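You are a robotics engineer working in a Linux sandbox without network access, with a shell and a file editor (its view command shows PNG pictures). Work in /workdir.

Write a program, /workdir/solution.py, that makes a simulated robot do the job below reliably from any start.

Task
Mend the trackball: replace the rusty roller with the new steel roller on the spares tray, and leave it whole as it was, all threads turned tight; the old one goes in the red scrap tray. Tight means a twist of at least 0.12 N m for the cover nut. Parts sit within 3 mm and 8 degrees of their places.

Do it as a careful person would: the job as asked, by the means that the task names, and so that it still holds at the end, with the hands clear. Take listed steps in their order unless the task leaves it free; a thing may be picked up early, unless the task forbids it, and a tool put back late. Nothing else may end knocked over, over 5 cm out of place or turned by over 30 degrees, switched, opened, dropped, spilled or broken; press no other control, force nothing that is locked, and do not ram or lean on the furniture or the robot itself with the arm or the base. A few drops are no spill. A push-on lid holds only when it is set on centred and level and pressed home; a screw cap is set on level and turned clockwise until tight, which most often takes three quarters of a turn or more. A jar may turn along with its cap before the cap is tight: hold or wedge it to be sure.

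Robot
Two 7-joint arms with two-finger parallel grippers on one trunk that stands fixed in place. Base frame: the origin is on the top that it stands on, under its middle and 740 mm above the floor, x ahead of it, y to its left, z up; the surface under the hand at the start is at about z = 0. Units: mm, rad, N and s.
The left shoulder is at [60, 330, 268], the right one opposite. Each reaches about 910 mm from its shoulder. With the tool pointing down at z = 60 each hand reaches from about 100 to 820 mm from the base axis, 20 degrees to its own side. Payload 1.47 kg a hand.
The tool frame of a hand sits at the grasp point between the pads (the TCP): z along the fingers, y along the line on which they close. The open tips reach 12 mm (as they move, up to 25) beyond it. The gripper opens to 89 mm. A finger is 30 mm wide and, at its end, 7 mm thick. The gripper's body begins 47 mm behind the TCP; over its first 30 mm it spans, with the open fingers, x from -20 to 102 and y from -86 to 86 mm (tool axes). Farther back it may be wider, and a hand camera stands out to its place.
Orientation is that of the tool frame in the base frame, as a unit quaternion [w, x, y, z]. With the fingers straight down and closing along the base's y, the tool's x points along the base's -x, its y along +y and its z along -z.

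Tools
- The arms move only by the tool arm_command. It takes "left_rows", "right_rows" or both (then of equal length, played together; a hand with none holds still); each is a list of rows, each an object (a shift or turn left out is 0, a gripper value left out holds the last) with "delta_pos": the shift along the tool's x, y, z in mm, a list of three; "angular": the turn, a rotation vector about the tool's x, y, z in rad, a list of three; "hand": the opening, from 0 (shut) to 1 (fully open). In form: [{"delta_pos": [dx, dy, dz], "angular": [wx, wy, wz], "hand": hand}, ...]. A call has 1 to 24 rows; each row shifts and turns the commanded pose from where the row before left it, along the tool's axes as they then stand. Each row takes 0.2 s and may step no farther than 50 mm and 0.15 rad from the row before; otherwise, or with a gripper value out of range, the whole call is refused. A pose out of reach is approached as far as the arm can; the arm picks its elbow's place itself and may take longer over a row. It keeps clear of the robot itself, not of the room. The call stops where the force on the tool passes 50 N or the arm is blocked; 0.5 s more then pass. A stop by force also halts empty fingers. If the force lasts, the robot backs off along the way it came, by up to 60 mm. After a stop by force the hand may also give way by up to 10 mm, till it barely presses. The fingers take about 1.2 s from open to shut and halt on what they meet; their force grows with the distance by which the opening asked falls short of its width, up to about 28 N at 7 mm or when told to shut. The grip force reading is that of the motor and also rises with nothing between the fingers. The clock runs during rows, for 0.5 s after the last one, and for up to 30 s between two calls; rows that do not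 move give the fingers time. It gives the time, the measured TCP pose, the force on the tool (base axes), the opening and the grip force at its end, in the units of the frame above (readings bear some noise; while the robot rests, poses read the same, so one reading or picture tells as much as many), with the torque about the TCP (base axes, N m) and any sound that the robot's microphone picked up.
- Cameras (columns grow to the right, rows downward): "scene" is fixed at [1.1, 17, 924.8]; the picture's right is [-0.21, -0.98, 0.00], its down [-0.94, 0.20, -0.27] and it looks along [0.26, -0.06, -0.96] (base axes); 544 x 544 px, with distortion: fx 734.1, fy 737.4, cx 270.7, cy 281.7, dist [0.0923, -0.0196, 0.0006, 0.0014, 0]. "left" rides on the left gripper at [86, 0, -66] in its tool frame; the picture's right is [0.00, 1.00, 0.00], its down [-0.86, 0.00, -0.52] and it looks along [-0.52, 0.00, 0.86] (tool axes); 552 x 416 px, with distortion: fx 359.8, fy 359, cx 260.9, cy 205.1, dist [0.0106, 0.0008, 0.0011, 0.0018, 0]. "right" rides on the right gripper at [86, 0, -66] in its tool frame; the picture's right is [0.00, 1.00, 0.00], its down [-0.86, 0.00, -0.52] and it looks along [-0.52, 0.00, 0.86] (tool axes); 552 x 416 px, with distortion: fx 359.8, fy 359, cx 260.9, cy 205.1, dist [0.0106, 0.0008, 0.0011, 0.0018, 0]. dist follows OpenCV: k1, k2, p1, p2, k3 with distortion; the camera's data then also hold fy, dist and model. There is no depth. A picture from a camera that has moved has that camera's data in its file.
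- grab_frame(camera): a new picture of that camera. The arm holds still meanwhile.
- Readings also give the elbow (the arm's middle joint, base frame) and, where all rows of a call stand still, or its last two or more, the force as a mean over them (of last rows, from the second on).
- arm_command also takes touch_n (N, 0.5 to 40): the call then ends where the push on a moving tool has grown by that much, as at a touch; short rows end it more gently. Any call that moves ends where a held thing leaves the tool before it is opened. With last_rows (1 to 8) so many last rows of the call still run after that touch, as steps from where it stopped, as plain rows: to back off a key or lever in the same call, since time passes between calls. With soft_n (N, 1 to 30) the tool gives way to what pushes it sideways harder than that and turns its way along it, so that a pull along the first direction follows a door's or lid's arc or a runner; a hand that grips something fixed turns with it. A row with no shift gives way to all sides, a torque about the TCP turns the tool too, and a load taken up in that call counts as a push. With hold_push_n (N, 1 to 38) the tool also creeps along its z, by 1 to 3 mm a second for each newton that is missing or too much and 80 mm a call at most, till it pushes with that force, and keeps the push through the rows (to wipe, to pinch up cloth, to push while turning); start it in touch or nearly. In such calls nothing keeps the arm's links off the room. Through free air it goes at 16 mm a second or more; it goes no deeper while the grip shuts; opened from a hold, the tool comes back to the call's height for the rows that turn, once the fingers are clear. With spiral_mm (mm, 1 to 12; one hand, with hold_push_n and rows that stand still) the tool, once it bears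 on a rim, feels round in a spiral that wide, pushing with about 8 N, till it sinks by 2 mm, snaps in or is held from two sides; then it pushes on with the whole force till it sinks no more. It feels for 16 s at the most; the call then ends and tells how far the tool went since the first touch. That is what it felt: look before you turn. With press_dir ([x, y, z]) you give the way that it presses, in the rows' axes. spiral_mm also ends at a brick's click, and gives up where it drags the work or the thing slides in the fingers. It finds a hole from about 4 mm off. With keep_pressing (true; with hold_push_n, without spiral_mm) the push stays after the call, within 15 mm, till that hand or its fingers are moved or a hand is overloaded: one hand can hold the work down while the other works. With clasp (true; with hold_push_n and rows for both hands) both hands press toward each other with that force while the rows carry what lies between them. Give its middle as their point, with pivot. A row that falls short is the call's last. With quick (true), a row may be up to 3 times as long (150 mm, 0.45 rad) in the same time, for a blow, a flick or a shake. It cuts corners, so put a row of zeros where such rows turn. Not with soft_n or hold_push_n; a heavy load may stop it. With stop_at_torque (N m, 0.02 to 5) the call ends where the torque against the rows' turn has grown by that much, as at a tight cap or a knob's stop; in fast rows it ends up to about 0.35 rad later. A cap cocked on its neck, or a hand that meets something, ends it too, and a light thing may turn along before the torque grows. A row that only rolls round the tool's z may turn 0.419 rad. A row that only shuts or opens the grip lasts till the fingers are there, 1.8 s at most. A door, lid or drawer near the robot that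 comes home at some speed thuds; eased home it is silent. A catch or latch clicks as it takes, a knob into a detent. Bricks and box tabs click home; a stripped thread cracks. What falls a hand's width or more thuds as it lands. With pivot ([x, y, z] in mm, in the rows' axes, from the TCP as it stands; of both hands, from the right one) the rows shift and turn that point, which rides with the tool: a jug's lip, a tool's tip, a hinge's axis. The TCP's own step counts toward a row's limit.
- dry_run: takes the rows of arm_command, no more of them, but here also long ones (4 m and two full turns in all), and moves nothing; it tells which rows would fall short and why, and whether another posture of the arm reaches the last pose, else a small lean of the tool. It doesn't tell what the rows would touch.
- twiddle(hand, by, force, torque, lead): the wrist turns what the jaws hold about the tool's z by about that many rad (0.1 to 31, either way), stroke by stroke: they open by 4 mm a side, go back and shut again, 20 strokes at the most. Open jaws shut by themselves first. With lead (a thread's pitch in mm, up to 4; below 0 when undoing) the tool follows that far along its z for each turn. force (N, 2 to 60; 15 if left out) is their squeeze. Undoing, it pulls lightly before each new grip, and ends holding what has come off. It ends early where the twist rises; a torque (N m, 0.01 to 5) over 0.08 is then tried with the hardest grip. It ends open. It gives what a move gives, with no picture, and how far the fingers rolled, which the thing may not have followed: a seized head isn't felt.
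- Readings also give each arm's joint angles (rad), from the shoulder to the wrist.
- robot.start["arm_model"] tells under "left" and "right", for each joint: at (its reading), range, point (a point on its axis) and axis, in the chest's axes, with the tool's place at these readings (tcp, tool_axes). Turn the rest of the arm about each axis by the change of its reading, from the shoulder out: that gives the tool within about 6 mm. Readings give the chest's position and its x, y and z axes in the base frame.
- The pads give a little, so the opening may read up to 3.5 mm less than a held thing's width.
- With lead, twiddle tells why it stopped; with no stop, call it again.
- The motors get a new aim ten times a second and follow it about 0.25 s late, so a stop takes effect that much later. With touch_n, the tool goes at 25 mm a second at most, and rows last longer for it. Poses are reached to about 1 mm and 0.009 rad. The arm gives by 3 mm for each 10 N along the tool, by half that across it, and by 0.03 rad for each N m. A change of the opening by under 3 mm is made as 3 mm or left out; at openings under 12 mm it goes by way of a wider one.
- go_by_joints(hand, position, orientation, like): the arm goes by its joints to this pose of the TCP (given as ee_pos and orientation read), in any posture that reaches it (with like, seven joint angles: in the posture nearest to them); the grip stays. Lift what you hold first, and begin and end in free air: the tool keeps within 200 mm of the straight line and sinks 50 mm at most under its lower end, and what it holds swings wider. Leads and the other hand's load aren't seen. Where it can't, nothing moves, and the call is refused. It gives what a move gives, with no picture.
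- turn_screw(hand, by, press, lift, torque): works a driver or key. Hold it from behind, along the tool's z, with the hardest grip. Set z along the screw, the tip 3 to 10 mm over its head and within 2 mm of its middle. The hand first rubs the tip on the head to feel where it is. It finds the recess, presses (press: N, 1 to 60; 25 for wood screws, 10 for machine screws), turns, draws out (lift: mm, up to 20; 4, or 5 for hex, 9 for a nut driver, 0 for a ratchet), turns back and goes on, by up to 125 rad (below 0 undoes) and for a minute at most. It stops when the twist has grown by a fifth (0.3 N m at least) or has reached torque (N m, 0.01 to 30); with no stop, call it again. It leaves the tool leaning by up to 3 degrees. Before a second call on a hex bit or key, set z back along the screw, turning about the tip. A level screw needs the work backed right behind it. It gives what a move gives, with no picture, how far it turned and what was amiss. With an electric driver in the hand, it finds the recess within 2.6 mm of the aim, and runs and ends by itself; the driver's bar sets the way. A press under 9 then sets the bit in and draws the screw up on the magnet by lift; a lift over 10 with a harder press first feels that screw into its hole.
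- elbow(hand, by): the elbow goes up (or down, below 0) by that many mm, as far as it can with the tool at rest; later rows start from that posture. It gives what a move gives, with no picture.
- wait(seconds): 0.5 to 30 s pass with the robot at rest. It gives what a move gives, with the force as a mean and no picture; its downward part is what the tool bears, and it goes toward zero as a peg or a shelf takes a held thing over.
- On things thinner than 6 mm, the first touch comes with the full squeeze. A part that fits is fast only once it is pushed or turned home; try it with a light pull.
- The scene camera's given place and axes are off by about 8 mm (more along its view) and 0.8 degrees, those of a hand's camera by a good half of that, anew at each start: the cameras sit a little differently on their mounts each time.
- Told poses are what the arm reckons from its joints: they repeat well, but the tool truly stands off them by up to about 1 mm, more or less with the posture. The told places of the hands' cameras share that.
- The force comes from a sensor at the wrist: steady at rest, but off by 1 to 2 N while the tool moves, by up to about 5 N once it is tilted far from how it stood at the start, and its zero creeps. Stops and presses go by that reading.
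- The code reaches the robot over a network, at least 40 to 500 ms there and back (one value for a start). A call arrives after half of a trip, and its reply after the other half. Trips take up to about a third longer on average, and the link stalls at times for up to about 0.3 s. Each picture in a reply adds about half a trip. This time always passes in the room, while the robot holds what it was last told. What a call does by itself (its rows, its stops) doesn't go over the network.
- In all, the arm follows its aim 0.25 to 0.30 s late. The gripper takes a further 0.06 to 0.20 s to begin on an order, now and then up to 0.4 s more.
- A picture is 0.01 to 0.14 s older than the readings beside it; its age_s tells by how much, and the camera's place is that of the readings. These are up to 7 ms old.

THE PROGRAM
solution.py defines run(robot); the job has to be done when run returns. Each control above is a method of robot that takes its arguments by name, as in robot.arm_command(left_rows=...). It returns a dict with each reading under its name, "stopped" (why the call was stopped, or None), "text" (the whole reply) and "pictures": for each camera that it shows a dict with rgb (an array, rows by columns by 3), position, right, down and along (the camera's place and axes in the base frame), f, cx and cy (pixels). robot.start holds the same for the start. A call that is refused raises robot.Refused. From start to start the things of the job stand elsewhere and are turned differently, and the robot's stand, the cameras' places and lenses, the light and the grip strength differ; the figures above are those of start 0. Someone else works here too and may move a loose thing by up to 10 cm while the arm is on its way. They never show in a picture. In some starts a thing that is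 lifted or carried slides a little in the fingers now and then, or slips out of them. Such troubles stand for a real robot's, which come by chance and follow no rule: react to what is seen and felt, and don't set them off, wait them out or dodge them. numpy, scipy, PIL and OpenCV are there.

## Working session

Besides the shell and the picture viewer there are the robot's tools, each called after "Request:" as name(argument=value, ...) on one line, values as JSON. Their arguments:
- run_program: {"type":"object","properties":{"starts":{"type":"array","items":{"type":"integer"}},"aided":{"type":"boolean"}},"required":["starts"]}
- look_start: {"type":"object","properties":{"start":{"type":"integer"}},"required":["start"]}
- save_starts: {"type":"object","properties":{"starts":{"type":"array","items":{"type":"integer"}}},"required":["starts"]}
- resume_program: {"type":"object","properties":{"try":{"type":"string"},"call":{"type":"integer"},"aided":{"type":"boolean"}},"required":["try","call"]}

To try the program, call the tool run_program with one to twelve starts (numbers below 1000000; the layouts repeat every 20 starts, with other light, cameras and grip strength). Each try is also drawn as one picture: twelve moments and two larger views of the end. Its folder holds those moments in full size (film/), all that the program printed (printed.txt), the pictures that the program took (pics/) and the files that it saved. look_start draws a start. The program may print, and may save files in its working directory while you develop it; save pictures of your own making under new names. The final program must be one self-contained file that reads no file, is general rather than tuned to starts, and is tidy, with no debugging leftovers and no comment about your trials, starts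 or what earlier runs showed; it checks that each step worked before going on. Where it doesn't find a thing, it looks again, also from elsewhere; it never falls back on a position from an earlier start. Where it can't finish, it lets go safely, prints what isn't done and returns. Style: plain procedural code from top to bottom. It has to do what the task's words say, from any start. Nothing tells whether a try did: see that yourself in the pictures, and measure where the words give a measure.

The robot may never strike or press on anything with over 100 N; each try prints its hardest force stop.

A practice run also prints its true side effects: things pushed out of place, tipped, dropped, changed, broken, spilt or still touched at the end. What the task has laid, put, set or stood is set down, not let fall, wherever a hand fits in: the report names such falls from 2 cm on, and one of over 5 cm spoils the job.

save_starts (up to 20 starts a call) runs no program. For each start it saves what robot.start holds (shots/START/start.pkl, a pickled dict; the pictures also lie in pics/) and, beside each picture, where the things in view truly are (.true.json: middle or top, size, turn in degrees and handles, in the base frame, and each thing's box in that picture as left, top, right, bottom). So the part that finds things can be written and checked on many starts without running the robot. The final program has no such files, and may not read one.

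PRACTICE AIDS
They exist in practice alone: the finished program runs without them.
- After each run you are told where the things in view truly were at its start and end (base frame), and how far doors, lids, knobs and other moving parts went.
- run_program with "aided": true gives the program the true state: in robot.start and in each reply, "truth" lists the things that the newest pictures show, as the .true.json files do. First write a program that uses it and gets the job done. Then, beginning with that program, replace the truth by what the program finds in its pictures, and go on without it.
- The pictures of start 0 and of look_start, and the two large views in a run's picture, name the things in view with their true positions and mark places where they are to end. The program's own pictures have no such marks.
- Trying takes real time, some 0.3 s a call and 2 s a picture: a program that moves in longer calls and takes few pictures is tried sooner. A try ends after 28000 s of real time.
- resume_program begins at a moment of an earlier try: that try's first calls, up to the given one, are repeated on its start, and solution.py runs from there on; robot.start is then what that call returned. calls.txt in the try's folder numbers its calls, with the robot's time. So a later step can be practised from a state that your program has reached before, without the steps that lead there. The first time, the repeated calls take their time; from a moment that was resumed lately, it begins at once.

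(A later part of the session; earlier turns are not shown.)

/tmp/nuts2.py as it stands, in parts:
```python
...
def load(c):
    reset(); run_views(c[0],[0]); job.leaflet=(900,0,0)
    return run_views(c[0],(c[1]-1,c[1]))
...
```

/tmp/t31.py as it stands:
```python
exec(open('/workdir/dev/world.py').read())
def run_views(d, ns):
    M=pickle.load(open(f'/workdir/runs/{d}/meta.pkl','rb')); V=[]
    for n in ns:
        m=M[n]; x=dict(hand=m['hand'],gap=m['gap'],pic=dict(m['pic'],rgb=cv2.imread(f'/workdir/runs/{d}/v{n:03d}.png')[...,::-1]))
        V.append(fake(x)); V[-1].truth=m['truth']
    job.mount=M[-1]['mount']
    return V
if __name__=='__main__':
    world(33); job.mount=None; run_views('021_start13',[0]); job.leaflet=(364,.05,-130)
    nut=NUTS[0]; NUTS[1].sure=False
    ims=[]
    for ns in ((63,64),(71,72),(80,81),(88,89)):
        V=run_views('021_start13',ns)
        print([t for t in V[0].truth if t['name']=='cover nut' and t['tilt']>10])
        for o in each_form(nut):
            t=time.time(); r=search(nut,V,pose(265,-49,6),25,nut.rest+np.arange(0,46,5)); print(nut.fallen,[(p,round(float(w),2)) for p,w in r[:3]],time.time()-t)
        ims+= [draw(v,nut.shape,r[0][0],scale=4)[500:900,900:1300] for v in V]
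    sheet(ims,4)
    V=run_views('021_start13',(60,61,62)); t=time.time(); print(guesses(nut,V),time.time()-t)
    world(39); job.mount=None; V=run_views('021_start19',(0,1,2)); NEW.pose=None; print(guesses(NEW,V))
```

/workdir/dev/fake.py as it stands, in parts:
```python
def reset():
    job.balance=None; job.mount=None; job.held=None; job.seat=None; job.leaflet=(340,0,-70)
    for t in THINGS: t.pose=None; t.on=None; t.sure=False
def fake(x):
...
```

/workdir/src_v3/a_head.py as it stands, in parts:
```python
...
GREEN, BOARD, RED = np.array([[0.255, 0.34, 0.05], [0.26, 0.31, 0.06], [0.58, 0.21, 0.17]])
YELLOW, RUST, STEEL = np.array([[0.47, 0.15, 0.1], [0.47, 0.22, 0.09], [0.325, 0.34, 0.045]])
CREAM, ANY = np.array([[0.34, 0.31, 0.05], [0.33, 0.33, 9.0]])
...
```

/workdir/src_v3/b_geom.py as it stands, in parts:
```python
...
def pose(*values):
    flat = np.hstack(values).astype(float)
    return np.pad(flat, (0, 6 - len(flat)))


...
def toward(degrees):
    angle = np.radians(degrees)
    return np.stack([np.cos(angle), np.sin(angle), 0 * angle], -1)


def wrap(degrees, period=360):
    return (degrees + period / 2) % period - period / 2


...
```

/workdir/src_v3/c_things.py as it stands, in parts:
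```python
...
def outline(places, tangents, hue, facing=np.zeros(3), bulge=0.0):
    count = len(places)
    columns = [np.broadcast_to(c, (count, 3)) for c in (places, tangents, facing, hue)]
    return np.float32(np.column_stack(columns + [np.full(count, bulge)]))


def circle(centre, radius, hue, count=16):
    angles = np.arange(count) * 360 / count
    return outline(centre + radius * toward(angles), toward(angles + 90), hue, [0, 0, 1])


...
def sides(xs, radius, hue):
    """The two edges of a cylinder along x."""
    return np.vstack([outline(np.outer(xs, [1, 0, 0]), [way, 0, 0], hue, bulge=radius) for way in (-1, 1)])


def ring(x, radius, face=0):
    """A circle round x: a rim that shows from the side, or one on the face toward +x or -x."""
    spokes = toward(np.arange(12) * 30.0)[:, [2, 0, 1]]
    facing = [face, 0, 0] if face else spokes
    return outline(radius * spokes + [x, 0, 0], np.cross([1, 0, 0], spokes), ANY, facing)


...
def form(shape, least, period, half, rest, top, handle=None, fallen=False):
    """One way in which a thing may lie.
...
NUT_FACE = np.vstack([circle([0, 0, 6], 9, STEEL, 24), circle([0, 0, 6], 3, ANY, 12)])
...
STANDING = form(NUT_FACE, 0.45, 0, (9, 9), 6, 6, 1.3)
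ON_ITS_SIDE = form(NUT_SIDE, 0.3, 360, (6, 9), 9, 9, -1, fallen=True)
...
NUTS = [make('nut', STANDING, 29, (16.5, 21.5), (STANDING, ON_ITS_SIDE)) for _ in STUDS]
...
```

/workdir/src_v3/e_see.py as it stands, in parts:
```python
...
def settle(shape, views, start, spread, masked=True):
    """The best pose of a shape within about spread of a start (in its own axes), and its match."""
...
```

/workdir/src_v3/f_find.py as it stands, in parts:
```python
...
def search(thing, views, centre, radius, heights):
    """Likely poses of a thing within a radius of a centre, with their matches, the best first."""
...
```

View /tmp/m.png

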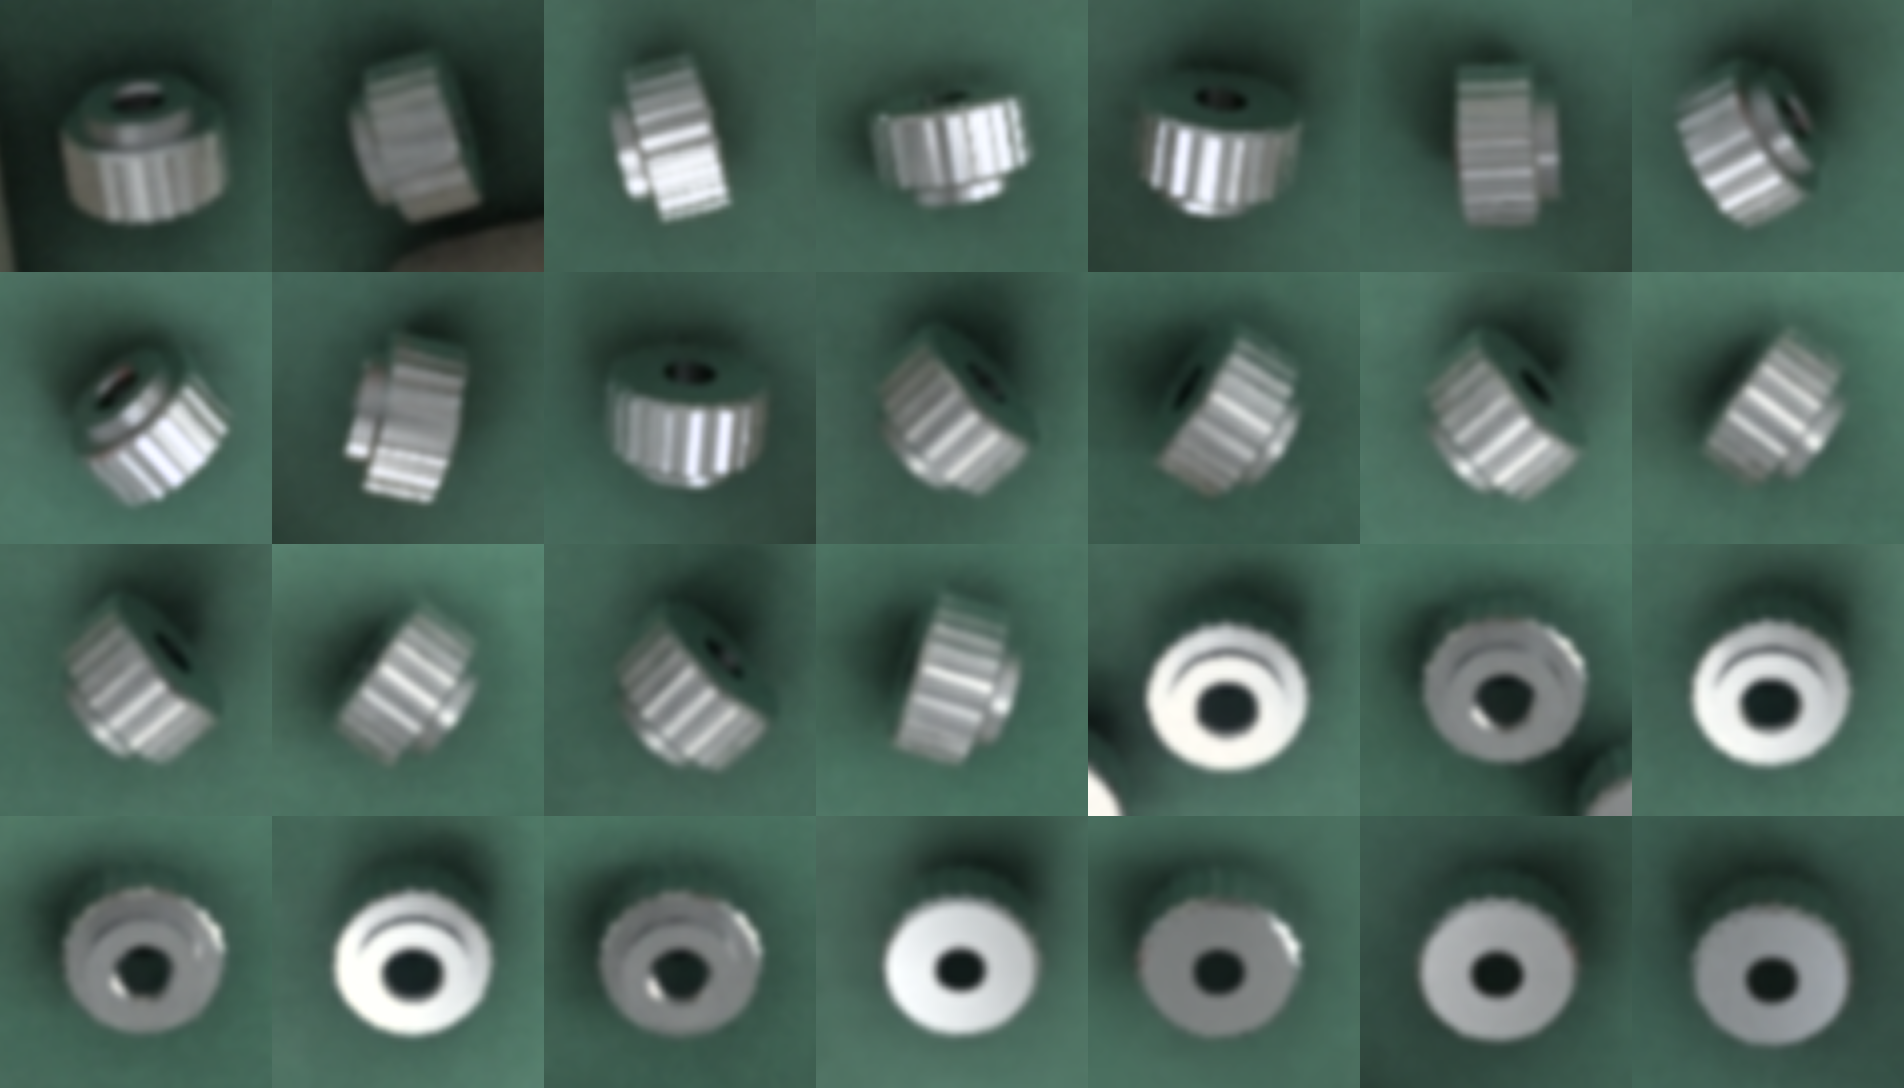

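```bash
cd /workdir; nproc; cat > /tmp/nuts3.py <<'E'
exec(open('/tmp/nuts2.py').read().split("if __name__")[0])
from multiprocessing import Pool
cv2.setNumThreads(1)
def arc(x, radius, way, span=55, n=9):
    spokes = toward(np.linspace(-span, span, n))[:, [2, 1, 0]]
    return outline(radius * spokes + [x, 0, 0], way * np.cross(spokes, [1, 0, 0]), STEEL, spokes)
F=dict(
 stand=STANDING,
 head=form(np.vstack([circle([0,0,3],9,STEEL,24),circle([0,0,6],3.5,ANY,12)]),0.4,0,(9,9),6,6,1),
 side0=ON_ITS_SIDE,
 side1=form(np.vstack([arc(6,9.2,1),arc(-3,9.2,-1),arc(-6,6.2,-1,45,5),ring(6,3,1)[::2],ring(-6,3.4,-1)[::2]]),0.3,360,(6,9),9,9,-1),
 side2=form(np.vstack([arc(6,9.2,1,60,11),arc(-3,9.2,-1,60,11),arc(-6,6.2,-1,45,5),sides([-1,1.5,4],8.8,STEEL),ring(6,3,1)[::2],ring(-6,3.4,-1)[::2]]),0.3,360,(6,9),9,9,-1),
)
def one(c):
    V=load(c); nut=NUTS[0]; out={}
    for k,f in F.items():
        vars(nut).update(f)
        r=[x for x in search(nut,V,pose(c[2]),25,nut.rest+np.arange(0,46,5)) if abs(x[0][4])<50]
        out[k]=r[0] if r else (pose(0),0)
    return out
if __name__=='__main__':
    with Pool(4) as p:
        for name,cs in (('side',side),('head',head[:12]),('stand',stand[::4]),('none',none[::3])):
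            for c,o in zip(cs,p.map(one,cs)):
                e=lambda k:'' if not c[3] else '%s %.0f'%(np.round(o[k][0][:3]-c[3]['centre'],1),o[k][0][4])
                print(name,c[0],c[1],' '.join('%s %.2f'%(k,o[k][1]) for k in F),*([e('side1'),e('side2')] if name=='side' else [e('head'),e('stand')]))
E
time OMP_NUM_THREADS=1 python /tmp/nuts3.py
```

```text
2Traceback (most recent call last):
  File "/tmp/nuts3.py", line 1, in <module>
    exec(open('/tmp/nuts2.py').read().split("if __name__")[0])
    ~~~~^^^^^^^^^^^^^^^^^^^^^^^^^^^^^^^^^^^^^^^^^^^^^^^^^^^^^^
  File "<string>", line 1
    exec(open('/tmp/t31.py').read().split("
                                          ^
SyntaxError: unterminated string literal (detected at line 1)

real	0m0.033s
user	0m0.025s
sys	0m0.008s
```

```bash
cd /workdir; python - <<'E'
a=open('/tmp/t31.py').read().split("if __name__")[0]
b=open('/tmp/nuts2.py').read().split('\n',1)[1].split("if __name__")[0]
open('/workdir/dev/nutlib.py','w').write(a+b)
s=open('/tmp/nuts3.py').read().split('\n',1)[1].replace('Pool(4)','Pool(2)')
open('/tmp/nuts3.py','w').write("exec(open('/workdir/dev/nutlib.py').read())\n"+s)
E
time OMP_NUM_THREADS=1 python /tmp/nuts3.py
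```

```text
multiprocessing.pool.RemoteTraceback: 
"""
Traceback (most recent call last):
  File "/tmp/nuts3.py", line 18, in one
    r=[x for x in search(nut,V,pose(c[2]),25,nut.rest+np.arange(0,46,5)) if abs(x[0][4])<50]
                  ~~~~~~^^^^^^^^^^^^^^^^^^^^^^^^^^^^^^^^^^^^^^^^^^^^^^^^
  File "src", line 577, in search
  File "src", line 552, in odds
AttributeError: 'Thing' object has no attribute 'doubts'
"""

The above exception was the direct cause of the following exception:

Traceback (most recent call last):
  File "/tmp/nuts3.py", line 24, in <module>
    for c,o in zip(cs,p.map(one,cs)):
                      ~~~~~^^^^^^^^
AttributeError: 'Thing' object has no attribute 'doubts'

real	0m1.076s
user	0m1.072s
sys	0m0.291s
```

```bash
cd /workdir; sed -i 's/t.pose=None; t.on=None; t.sure=False/t.pose=None; t.on=None; t.sure=False; t.doubts=[]; t.missed=[]/' dev/fake.py; time OMP_NUM_THREADS=1 python /tmp/nuts3.py
```

```text
side 021_start13 64 stand 0.25 head 0.26 side0 0.43 side1 0.37 side2 0.45 [ 0.7 -0.2  3.3] -5 [-0.3 -0.1  0. ] 3
side 023_start2 26 stand 0.24 head 0.25 side0 0.50 side1 0.53 side2 0.52 [-2.8  0.5 -4.4] 9 [-1.9  0.3 -1. ] 5
side 023_start2 29 stand 0.24 head 0.23 side0 0.43 side1 0.50 side2 0.46 [-1.4 -1.  -0.3] 1 [-1.7 -0.9  0.2] 1
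side 023_start2 32 stand 0.21 head 0.22 side0 0.43 side1 0.36 side2 0.38 [-2.4 -2.6 -1.1] -6 [-2.7 -1.7  0.2] -5
side 023_start2 35 stand 0.22 head 0.25 side0 0.43 side1 0.46 side2 0.47 [-1.  -0.3  0.4] 0 [-1.1 -0.8  0.8] 1
side 026_start10 18 stand 0.37 head 0.27 side0 0.43 side1 0.48 side2 0.46 [-1.4 -1.3 -0.3] 8 [-1.3 -1.3  0. ] 8
side 026_start10 24 stand 0.27 head 0.28 side0 0.42 side1 0.48 side2 0.38 [-0.4 -0.7  0.1] 1 [1.5 0.8 0.4] -6
side 026_start10 27 stand 0.26 head 0.27 side0 0.46 side1 0.49 side2 0.48 [-1.2 -0.1  0.6] 5 [-1.  -0.4  0.7] 6
side 026_start10 30 stand 0.41 head 0.27 side0 0.42 side1 0.50 side2 0.47 [ 0.3 -1.2  0.1] 2 [ 0.4 -1.5  0.2] 3
side 026_start10 33 stand 0.26 head 0.27 side0 0.39 side1 0.45 side2 0.45 [-0.  -0.1  0.4] 1 [-0.1  0.1  1.4] 2
side 026_start10 48 stand 0.24 head 0.25 side0 0.42 side1 0.46 side2 0.45 [-0.2 -0.8  0.9] 2 [-0.1 -0.8  1.6] 3
side 026_start10 96 stand 0.32 head 0.27 side0 0.41 side1 0.00 side2 0.45 [-420.   78.   -9.] 0 [-0.3 -0.4  0.6] 5
side 026_start13 23 stand 0.18 head 0.21 side0 0.38 side1 0.45 side2 0.41 [ 1.1 -0.8  0.3] 4 [ 1.6 -0.9  0.2] 5
side 026_start14 23 stand 0.17 head 0.20 side0 0.26 side1 0.35 side2 0.35 [-0.7 -0.9  0.1] -1 [-0.8 -1.   0.1] -1
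side 026_start3 29 stand 0.14 head 0.22 side0 0.32 side1 0.31 side2 0.32 [-0.2 -1.2  0.4] -12 [-0.5 -1.6 -0.7] -11
side 026_start4 20 stand 0.25 head 0.26 side0 0.31 side1 0.37 side2 0.28 [ 22.3 -16.   48.8] 11 [ 21.2 -18.6  42.9] 10
side 026_start5 20 stand 0.16 head 0.20 side0 0.42 side1 0.49 side2 0.45 [ 0.6 -0.8 -0.5] 1 [ 1.  -0.8 -0.6] 0
head 023_start10 22 stand 0.76 head 0.67 side0 0.00 side1 0.00 side2 0.00 [ 0.  -0.3  0.3] 0 [-25.  -12.1  -0.2] 0
head 023_start10 25 stand 0.62 head 0.65 side0 0.00 side1 0.00 side2 0.17 [ 0.4 -0.5 -0.6] -0 [ 0.  -0.4 -2.1] 0
head 023_start10 28 stand 0.65 head 0.65 side0 0.27 side1 0.00 side2 0.13 [0.3 0.6 0.9] -0 [ 0.1  0.4 -1.5] -0
head 023_start10 34 stand 0.63 head 0.65 side0 0.22 side1 0.00 side2 0.00 [-0.1 -0.1  0.4] 0 [-0.3 -0.5 -2. ] 0
head 023_start10 52 stand 0.66 head 0.70 side0 0.00 side1 0.00 side2 0.00 [ 0.5 -0.4 -0.5] 0 [ 0.5 -0.4 -2.4] -0
head 023_start10 64 stand 0.63 head 0.67 side0 0.24 side1 0.00 side2 0.00 [-0.1  0.2 -1. ] -0 [-0.2  0.2 -2.6] -0
head 023_start10 70 stand 0.59 head 0.61 side0 0.00 side1 0.00 side2 0.00 [-0.1  0.5  0.8] 0 [-0.2  0.2 -2. ] 0
head 023_start10 82 stand 0.66 head 0.68 side0 0.00 side1 0.15 side2 0.25 [-0.2  0.4  0.8] -0 [-0.2  0.3 -1.5] 0
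head 023_start11 78 stand 0.67 head 0.71 side0 0.00 side1 0.00 side2 0.13 [-0.   0.  -0.1] -0 [-0.2  0.3 -1.6] -0
head 023_start16 92 stand 0.61 head 0.65 side0 0.32 side1 0.00 side2 0.00 [-0.2 -0.1  0.2] -0 [-0.3  0.1 -1.6] 0
head 023_start17 57 stand 0.61 head 0.64 side0 0.26 side1 0.00 side2 0.19 [ 0.4 -0.1 -0.7] 0 [ 0.2  0.5 -1.6] 0
head 023_start17 63 stand 0.60 head 0.64 side0 0.20 side1 0.00 side2 0.00 [ 0.5  0.3 -0.3] -0 [ 0.1  0.5 -1.6] -0
stand 021_start15 82 stand 0.75 head 0.64 side0 0.14 side1 0.00 side2 0.00 [0.5 1.2 1.1] -0 [ 0.5  1.1 -0.6] 0
stand 023_start1 208 stand 0.77 head 0.67 side0 0.00 side1 0.22 side2 0.20 [0.2 0.6 1.9] 0 [ 0.2  0.6 -0.1] 0
stand 023_start11 21 stand 0.79 head 0.69 side0 0.14 side1 0.00 side2 0.18 [ 0.3 -0.2  1.4] -0 [ 0.3  0.2 -0.2] 0
stand 023_start11 51 stand 0.79 head 0.70 side0 0.08 side1 0.18 side2 0.17 [0.3 0.5 1.6] 0 [0.3 0.8 0.4] -0
stand 023_start16 33 stand 0.76 head 0.69 side0 0.29 side1 0.38 side2 0.26 [-0.5 -0.1  1.7] -0 [-0.4 -0.1 -0. ] -0
stand 023_start16 72 stand 0.75 head 0.66 side0 0.24 side1 0.15 side2 0.00 [-0.3  0.3  2.2] -0 [-0.4  0.2  0.2] 0
stand 023_start17 24 stand 0.75 head 0.64 side0 0.17 side1 0.00 side2 0.20 [ 0.5 -0.3  0.5] -0 [ 0.4  0.2 -0.3] -0
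stand 023_start2 50 stand 0.80 head 0.71 side0 0.39 side1 0.49 side2 0.19 [-0.7 -0.2  2. ] -0 [-0.8 -0.2  0.1] -0
stand 023_start5 42 stand 0.76 head 0.66 side0 0.19 side1 0.23 side2 0.22 [-0.4  0.4  1.5] 0 [-0.4  0.5  0.1] 0
stand 023_start6 21 stand 0.73 head 0.65 side0 0.16 side1 0.16 side2 0.17 [-0.7 -1.   0.7] 0 [-0.7 -0.5 -0.2] -0
stand 023_start6 169 stand 0.74 head 0.66 side0 0.16 side1 0.00 side2 0.16 [-0.6 -0.3  1.3] -0 [-0.7 -0.3 -0.2] -0
stand 023_start6 214 stand 0.74 head 0.67 side0 0.17 side1 0.00 side2 0.15 [-0.6 -0.1  0.5] 0 [-0.6  0.4 -0.5] 0
stand 023_start7 18 stand 0.78 head 0.73 side0 0.00 side1 0.00 side2 0.00 [ 0.4 -0.2  1.7] -0 [ 0.4 -0.4 -0.4] -0
stand 023_start7 45 stand 0.74 head 0.70 side0 0.00 side1 0.00 side2 0.00 [0.1 0.1 0.9] 0 [ 0.1  0.2 -0.2] -0
stand 023_start8 54 stand 0.79 head 0.67 side0 0.22 side1 0.00 side2 0.14 [0.2 0.5 1.7] -0 [ 0.1  0.4 -0.3] 0
stand 026_start18 29 stand 0.76 head 0.69 side0 0.14 side1 0.00 side2 0.14 [ 0.3 -0.   0.9] 0 [ 0.3  0.4 -0.3] -0
none 021_start13 59 stand 0.08 head 0.05 side0 0.35 side1 0.54 side2 0.42  
none 021_start13 93 stand 0.20 head 0.16 side0 0.18 side1 0.42 side2 0.29  
none 023_start10 31 stand 0.63 head 0.64 side0 0.17 side1 0.00 side2 0.00  
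none 023_start11 72 stand 0.68 head 0.71 side0 0.17 side1 0.15 side2 0.21  
none 023_start17 51 stand 0.60 head 0.73 side0 0.23 side1 0.00 side2 0.21  
none 023_start19 23 stand 0.64 head 0.73 side0 0.25 side1 0.00 side2 0.00  
none 023_start2 21 stand 0.03 head 0.06 side0 0.27 side1 0.47 side2 0.37  
none 023_start4 27 stand 0.63 head 0.66 side0 0.25 side1 0.19 side2 0.18  
none 026_start10 15 stand 0.36 head 0.16 side0 0.50 side1 0.33 side2 0.37  
none 026_start13 18 stand 0.02 head 0.07 side0 0.23 side1 0.40 side2 0.30  
none 026_start14 44 stand 0.10 head 0.17 side0 0.21 side1 0.33 side2 0.26  
none 026_start14 52 stand 0.27 head 0.18 side0 0.22 side1 0.00 side2 0.34  
none 026_start14 71 stand 0.15 head 0.17 side0 0.18 side1 0.00 side2 0.00  
none 026_start14 120 stand 0.11 head 0.16 side0 0.17 side1 0.00 side2 0.25  
none 026_start14 285 stand 0.61 head 0.51 side0 0.23 side1 0.17 side2 0.23  
none 026_start15 24 stand 0.07 head 0.04 side0 0.33 side1 0.53 side2 0.40  
none 026_start15 39 stand 0.07 head 0.07 side0 0.33 side1 0.50 side2 0.44  
none 026_start16 15 stand 0.09 head 0.11 side0 0.29 side1 0.00 side2 0.19  
none 026_start16 25 stand 0.05 head 0.02 side0 0.33 side1 0.00 side2 0.00  
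none 026_start16 35 stand 0.27 head 0.18 side0 0.24 side1 0.37 side2 0.37  
none 026_start16 50 stand 0.12 head 0.13 side0 0.14 side1 0.50 side2 0.37  
none 026_start16 103 stand 0.37 head 0.11 side0 0.24 side1 0.35 side2 0.29  
none 026_start16 116 stand 0.12 head 0.12 side0 0.27 side1 0.34 side2 0.34  
none 026_start16 140 stand 0.30 head 0.18 side0 0.23 side1 0.37 side2 0.37  
none 026_start16 157 stand 0.12 head 0.12 side0 0.24 side1 0.43 side2 0.35  
none 026_start18 15 stand 0.02 head 0.05 side0 0.21 side1 0.00 side2 0.06  
none 026_start3 24 stand 0.05 head 0.07 side0 0.25 side1 0.26 side2 0.10  
none 026_start5 15 stand 0.05 head 0.09 side0 0.24 side1 0.00 side2 0.26  
none 026_start9 65 stand 0.03 head 0.02 side0 0.05 side1 0.00 side2 0.03  
real	3m37.931s
user	6m44.670s
sys	0m2.454s
```

```bash
cd /workdir; cat > /tmp/nuts4.py <<'E'
exec(open('/workdir/dev/nutlib.py').read())
from multiprocessing import Pool
cv2.setNumThreads(1)
def arc(x, radius, way, hue, span=55, n=9):
    spokes = toward(np.linspace(-span, span, n))[:, [2, 1, 0]]
    return outline(radius * spokes + [x, 0, 0], way * np.cross(spokes, [1, 0, 0]), hue, spokes)
def both(x,r,w,*a): return np.vstack([arc(x,r,w,STEEL,*a),arc(x,r,-w,GREEN,*a)])
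H=[ring(6,3,1),ring(-6,3.5,-1)]
F=dict(
 s0=ON_ITS_SIDE,
 s1=form(np.vstack([both(6,9.2,1),both(-3,9.2,-1),both(-6,6.2,-1,45,5),*H]),0.3,360,(6,9),9,9,-1),
 s2=form(np.vstack([both(6,9.2,1,60,11),both(-3,9.2,-1,60,11),both(-6,6.2,-1,45,5),sides([-1,1.5,4],8.8,STEEL),*H]),0.3,360,(6,9),9,9,-1),
 s3=form(np.vstack([arc(6,9.2,-1,GREEN,60,11),arc(-3,9.2,1,GREEN,60,11),arc(-6,6.2,1,GREEN,45,5),sides([-1,1.5,4],8.8,STEEL),*H]),0.3,360,(6,9),9,9,-1),
)
_l=leeway
def leeway(t,s,deep=False): return _l(t,s,False)
def one(c):
    V=load(c); nut=NUTS[0]; out={}
    for k,f in F.items():
        vars(nut).update(f)
        r=search(nut,V,pose(c[2]),25,9.2)
        out[k]=r[0] if r else (pose(0),0)
    return out
if __name__=='__main__':
    with Pool(2) as p:
        for name,cs in (('side',side),('none',[c for c in none if c[0][:3] in ('021','026')][::2])):
            for c,o in zip(cs,p.map(one,cs)):
                e=lambda k:'' if not c[3] else '%s %.0f'%(np.round(o[k][0][:2]-c[3]['centre'][:2],1),wrap(o[k][0][3]-c[3]['yaw']))
                print(name,c[0],c[1],' '.join('%s %.2f'%(k,o[k][1]) for k in F),*map(e,F), '' if c[3] else np.round(o['s2'][0][:2]))
E
time OMP_NUM_THREADS=1 python /tmp/nuts4.py
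```

```text
side 021_start13 64 s0 0.37 s1 0.33 s2 0.33 s3 0.27 [ 0.1 -0.5] 86 [ 1.8 -2.7] -91 [ 1.  -3.1] -93 [ 0.4 -3.1] -95 
side 023_start2 26 s0 0.44 s1 0.44 s2 0.44 s3 0.44 [-1.5  0.7] 91 [-1.3  0.5] 89 [-1.4  0.1] 90 [-1.5  0.1] 90 
side 023_start2 29 s0 0.44 s1 0.46 s2 0.44 s3 0.43 [-1.7 -0.8] 92 [-1.3 -0.8] 92 [-0.9 -0.8] 92 [-1.5 -0.7] 92 
side 023_start2 32 s0 0.35 s1 0.43 s2 0.44 s3 0.39 [-1.5 -0.7] -88 [-1.  -0.8] -86 [-1.2 -0.5] -89 [-1.4 -0.6] -88 
side 023_start2 35 s0 0.43 s1 0.44 s2 0.42 s3 0.41 [-0.9 -0.7] -88 [-1.  -0.4] -90 [-1.  -0.5] -90 [-1.  -1.2] -90 
side 026_start10 18 s0 0.39 s1 0.41 s2 0.39 s3 0.38 [-0.5 -0.2] 91 [-0.4 -0.5] 91 [-0.4 -0.5] 91 [-0.5 -0.3] 91 
side 026_start10 24 s0 0.41 s1 0.47 s2 0.43 s3 0.44 [-0.2 -0.8] 91 [-0.2 -0.7] 91 [-0.2 -0.8] 91 [-0.1 -0.9] 91 
side 026_start10 27 s0 0.43 s1 0.47 s2 0.44 s3 0.44 [-0.7 -0.1] 89 [-0.6  0.1] 90 [-0.5 -0.2] 91 [-0.5 -0.2] 91 
side 026_start10 30 s0 0.37 s1 0.46 s2 0.43 s3 0.41 [ 0.3 -1. ] 90 [ 0.4 -1. ] 91 [ 0.7 -1.2] 91 [ 0.6 -1.1] 91 
side 026_start10 33 s0 0.39 s1 0.43 s2 0.42 s3 0.41 [-0.1 -0. ] 91 [0.  0.1] 91 [ 0.2 -0.2] 91 [ 0.2 -0.1] 91 
side 026_start10 48 s0 0.41 s1 0.45 s2 0.41 s3 0.42 [-0.2 -0.9] 91 [-0.2 -1. ] 90 [ 0.1 -1.2] 91 [ 0.  -1.1] 91 
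side 026_start10 96 s0 0.41 s1 0.44 s2 0.42 s3 0.43 [ 0.1 -0.1] 91 [ 0.1 -0.1] 91 [ 0.1 -0. ] 91 [ 0.2 -0.1] 91 
side 026_start13 23 s0 0.32 s1 0.37 s2 0.33 s3 0.30 [ 1.6 -0.5] -89 [-0.2 -0.5] -95 [ 0.9 -0.2] -83 [ 0.7 -0.2] -83 
side 026_start14 23 s0 0.22 s1 0.30 s2 0.29 s3 0.23 [-26.6 -26.8] 70 [-0.7 -1.1] 92 [-0.7 -1.1] 92 [-0.8 -1.2] 92 
side 026_start3 29 s0 0.29 s1 0.42 s2 0.39 s3 0.37 [-1.3  1.3] -93 [-0.5  0.5] -92 [-0.2  0. ] -89 [-0.2 -0.2] -89 
side 026_start4 20 s0 0.28 s1 0.26 s2 0.29 s3 0.18 [ 0.6 -0.9] 88 [ 0.7 -0.8] 89 [ 0.7 -1.2] 89 [ 1.8 -2. ] -76 
side 026_start5 20 s0 0.38 s1 0.39 s2 0.37 s3 0.32 [ 0.5 -0.3] 90 [ 0.2 -0.2] 93 [ 0.4 -0.2] 94 [ 0.4 -0.2] 95 
none 021_start13 59 s0 0.11 s1 0.11 s2 0.10 s3 0.15     [ 285. -129.]
none 021_start13 91 s0 0.11 s1 0.24 s2 0.18 s3 0.07     [ 141. -425.]
none 021_start15 77 s0 0.07 s1 0.14 s2 0.12 s3 0.15     [308. -40.]
none 026_start10 15 s0 0.17 s1 0.24 s2 0.32 s3 0.24     [398. -57.]
none 026_start13 15 s0 0.05 s1 0.11 s2 0.09 s3 0.11     [274. -93.]
none 026_start14 18 s0 0.09 s1 0.25 s2 0.12 s3 0.10     [ 340. -108.]
none 026_start14 44 s0 0.18 s1 0.19 s2 0.16 s3 0.15     [ 161. -193.]
none 026_start14 50 s0 0.00 s1 0.00 s2 0.00 s3 0.00     [0. 0.]
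none 026_start14 54 s0 0.08 s1 0.25 s2 0.19 s3 0.16     [ 357. -304.]
none 026_start14 71 s0 0.16 s1 0.28 s2 0.24 s3 0.21     [ 247. -275.]
none 026_start14 93 s0 0.00 s1 0.00 s2 0.00 s3 0.00     [0. 0.]
none 026_start14 192 s0 0.17 s1 0.21 s2 0.19 s3 0.20     [ 160. -192.]
none 026_start14 285 s0 0.21 s1 0.21 s2 0.19 s3 0.21     [ 161. -192.]
none 026_start15 21 s0 0.12 s1 0.25 s2 0.20 s3 0.16     [310. -62.]
none 026_start15 27 s0 0.11 s1 0.26 s2 0.21 s3 0.16     [281. -32.]
none 026_start15 39 s0 0.09 s1 0.26 s2 0.22 s3 0.18     [308. -60.]
none 026_start15 51 s0 0.10 s1 0.28 s2 0.22 s3 0.14     [272. -22.]
none 026_start16 20 s0 0.25 s1 0.38 s2 0.34 s3 0.30     [ 201. -460.]
none 026_start16 25 s0 0.29 s1 0.25 s2 0.27 s3 0.34     [343. 162.]
none 026_start16 31 s0 0.00 s1 0.00 s2 0.00 s3 0.00     [ 20. 239.]
none 026_start16 44 s0 0.25 s1 0.27 s2 0.26 s3 0.26     [526. 104.]
none 026_start16 50 s0 0.05 s1 0.15 s2 0.10 s3 0.06     [-186. -337.]
none 026_start16 94 s0 0.16 s1 0.33 s2 0.26 s3 0.19     [ 305. -415.]
none 026_start16 105 s0 0.17 s1 0.24 s2 0.21 s3 0.16     [ 244. -414.]
none 026_start16 116 s0 0.11 s1 0.31 s2 0.27 s3 0.16     [ 299. -291.]
none 026_start16 129 s0 0.20 s1 0.24 s2 0.20 s3 0.20     [317. -29.]
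none 026_start16 144 s0 0.16 s1 0.22 s2 0.19 s3 0.21     [229. -46.]
none 026_start16 157 s0 0.17 s1 0.21 s2 0.23 s3 0.18     [319. -33.]
none 026_start16 177 s0 0.27 s1 0.20 s2 0.20 s3 0.24     [526. 107.]
none 026_start18 20 s0 0.26 s1 0.17 s2 0.18 s3 0.20     [435. -23.]
none 026_start3 24 s0 0.07 s1 0.13 s2 0.11 s3 0.10     [341.  -7.]
none 026_start4 18 s0 0.00 s1 0.00 s2 0.00 s3 0.00     [ 10. 243.]
none 026_start5 18 s0 0.00 s1 0.00 s2 0.00 s3 0.00     [ 14. 241.]
none 026_start9 65 s0 0.04 s1 0.03 s2 0.03 s3 0.03     [ 423. -165.]
real	2m30.907s
user	4m37.397s
sys	0m1.598s
```

```bash
cd /workdir; cat > /tmp/nuts5.py <<'E'
exec(open('/workdir/dev/nutlib.py').read())
from multiprocessing import Pool
cv2.setNumThreads(1)
def near(z,r,n=16):
    a=np.arange(n)*360/n
    return outline([0,0,z]+r*toward(a),toward(a+90),ANY,toward(a)-[0,0,0.15])
S=dict(
 stand=NUT_FACE,
 h35=np.vstack([circle([0,0,3],9,STEEL,24),circle([0,0,6],3.5,ANY,12)]),
 h38=np.vstack([circle([0,0,3],9,STEEL,24),circle([0,0,6],3.8,ANY,12)]),
 h35b=np.vstack([circle([0,0,3],9.2,STEEL,24),circle([0,0,6],3.5,ANY,12)]),
 h33=np.vstack([circle([0,0,3],9,STEEL,24),circle([0,0,6],3.3,ANY,12)]),
 harc=np.vstack([circle([0,0,3],9,STEEL,24),circle([0,0,6],3.5,ANY,12),near(6,6.2)]),
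)
def one(c):
    V=load(c)
    return {k:max(settle(s,V,pose(c[3]['centre'])+pose(0,0,dz),[1.5,1.5,2])[1] for dz in (0,)) for k,s in S.items()}
if __name__=='__main__':
    with Pool(2) as p:
        for name,cs in (('head',head),('stand',[c for c in stand if c[3]['centre'][2]<15]),('high',[c for c in stand if c[3]['centre'][2]>15])):
            R=p.map(one,cs)
            if not R: continue
            print(name,len(cs),'stand',np.percentile([r['stand'] for r in R],[0,50,100]))
            for k in list(S)[1:]: print('  ',k,np.percentile([r[k]/r['stand'] for r in R],[0,10,50,90,100]))
E
time OMP_NUM_THREADS=1 python /tmp/nuts5.py
```

```text
head 19 stand [0.57 0.62 0.67]
   h35 [0.96 1.01 1.06 1.1  1.15]
   h38 [0.95 1.02 1.06 1.09 1.15]
   h35b [1.04 1.04 1.11 1.17 1.18]
   h33 [0.97 1.01 1.05 1.09 1.14]
   harc [0.88 0.96 1.02 1.08 1.11]
stand 62 stand [0.69 0.76 0.81]
   h35 [0.84 0.86 0.89 0.93 1.02]
   h38 [0.77 0.8  0.85 0.9  0.97]
   h35b [0.88 0.89 0.92 0.95 1.05]
   h33 [0.84 0.86 0.89 0.93 1.02]
   harc [0.72 0.73 0.76 0.82 0.97]
high 1 stand [0.6 0.6 0.6]
   h35 [0.85 0.85 0.85 0.85 0.85]
   h38 [0.83 0.83 0.83 0.83 0.83]
   h35b [0.92 0.92 0.92 0.92 0.92]
   h33 [0.81 0.81 0.81 0.81 0.81]
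   harc [0.72 0.72 0.72 0.72 0.72]
real	0m40.726s
user	1m15.393s
sys	0m0.871s
```

```bash
cd /workdir; python - <<'E'
s=open('/tmp/nuts5.py').read()
i=s.index(' h35=');j=s.index(')\ndef one')
s=s[:i]+''' s92=np.vstack([circle([0,0,6],9.2,STEEL,24),circle([0,0,6],3,ANY,12)]),
 h9237=np.vstack([circle([0,0,3],9.2,STEEL,24),circle([0,0,6],3.7,ANY,12)]),
 h9437=np.vstack([circle([0,0,3],9.4,STEEL,24),circle([0,0,6],3.7,ANY,12)]),
 h9240=np.vstack([circle([0,0,3],9.2,STEEL,24),circle([0,0,6],4.0,ANY,12)]),
 harc=np.vstack([circle([0,0,3],9.2,STEEL,24),circle([0,0,6],3.7,ANY,12),near(6,6.2)]),
'''+s[j:]
s=s.replace("for k in list(S)[1:]:","print([(c[0],c[1],c[3]['tilt'],round(float(r['h9237']/r['stand']),2)) for c,r in zip(cs,R) if abs(r['h9237']/r['stand']-1)<0.05])\n            for k in list(S)[1:]:")
open('/tmp/nuts5.py','w').write(s)
E
time OMP_NUM_THREADS=1 python /tmp/nuts5.py
```

```text
head 19 stand [0.57 0.62 0.67]
[('023_start10', 22, 180, 1.05), ('023_start19', 17, 180, 1.03), ('026_start0', 20, 180, 1.03)]
   s92 [0.98 1.01 1.03 1.07 1.09]
   h9237 [1.03 1.05 1.11 1.17 1.18]
   h9437 [1.06 1.11 1.15 1.2  1.23]
   h9240 [0.99 1.06 1.11 1.16 1.18]
   harc [0.99 1.02 1.07 1.13 1.15]
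stand 62 stand [0.69 0.76 0.81]
[('023_start16', 36, 0, 0.95), ('023_start7', 42, 0, 0.97), ('026_start12', 20, 0, 1.03), ('026_start12', 24, 0, 0.98), ('026_start9', 20, 0, 1.0)]
   s92 [0.98 0.99 1.   1.03 1.03]
   h9237 [0.87 0.88 0.91 0.94 1.03]
   h9437 [0.89 0.91 0.93 0.95 1.03]
   h9240 [0.76 0.81 0.83 0.87 0.94]
   harc [0.73 0.75 0.77 0.83 0.99]
high 1 stand [0.6 0.6 0.6]
[]
   s92 [1.02 1.02 1.02 1.02 1.02]
   h9237 [0.92 0.92 0.92 0.92 0.92]
   h9437 [1.08 1.08 1.08 1.08 1.08]
   h9240 [0.9 0.9 0.9 0.9 0.9]
   harc [0.77 0.77 0.77 0.77 0.77]
real	0m40.440s
user	1m15.408s
sys	0m0.752s
```

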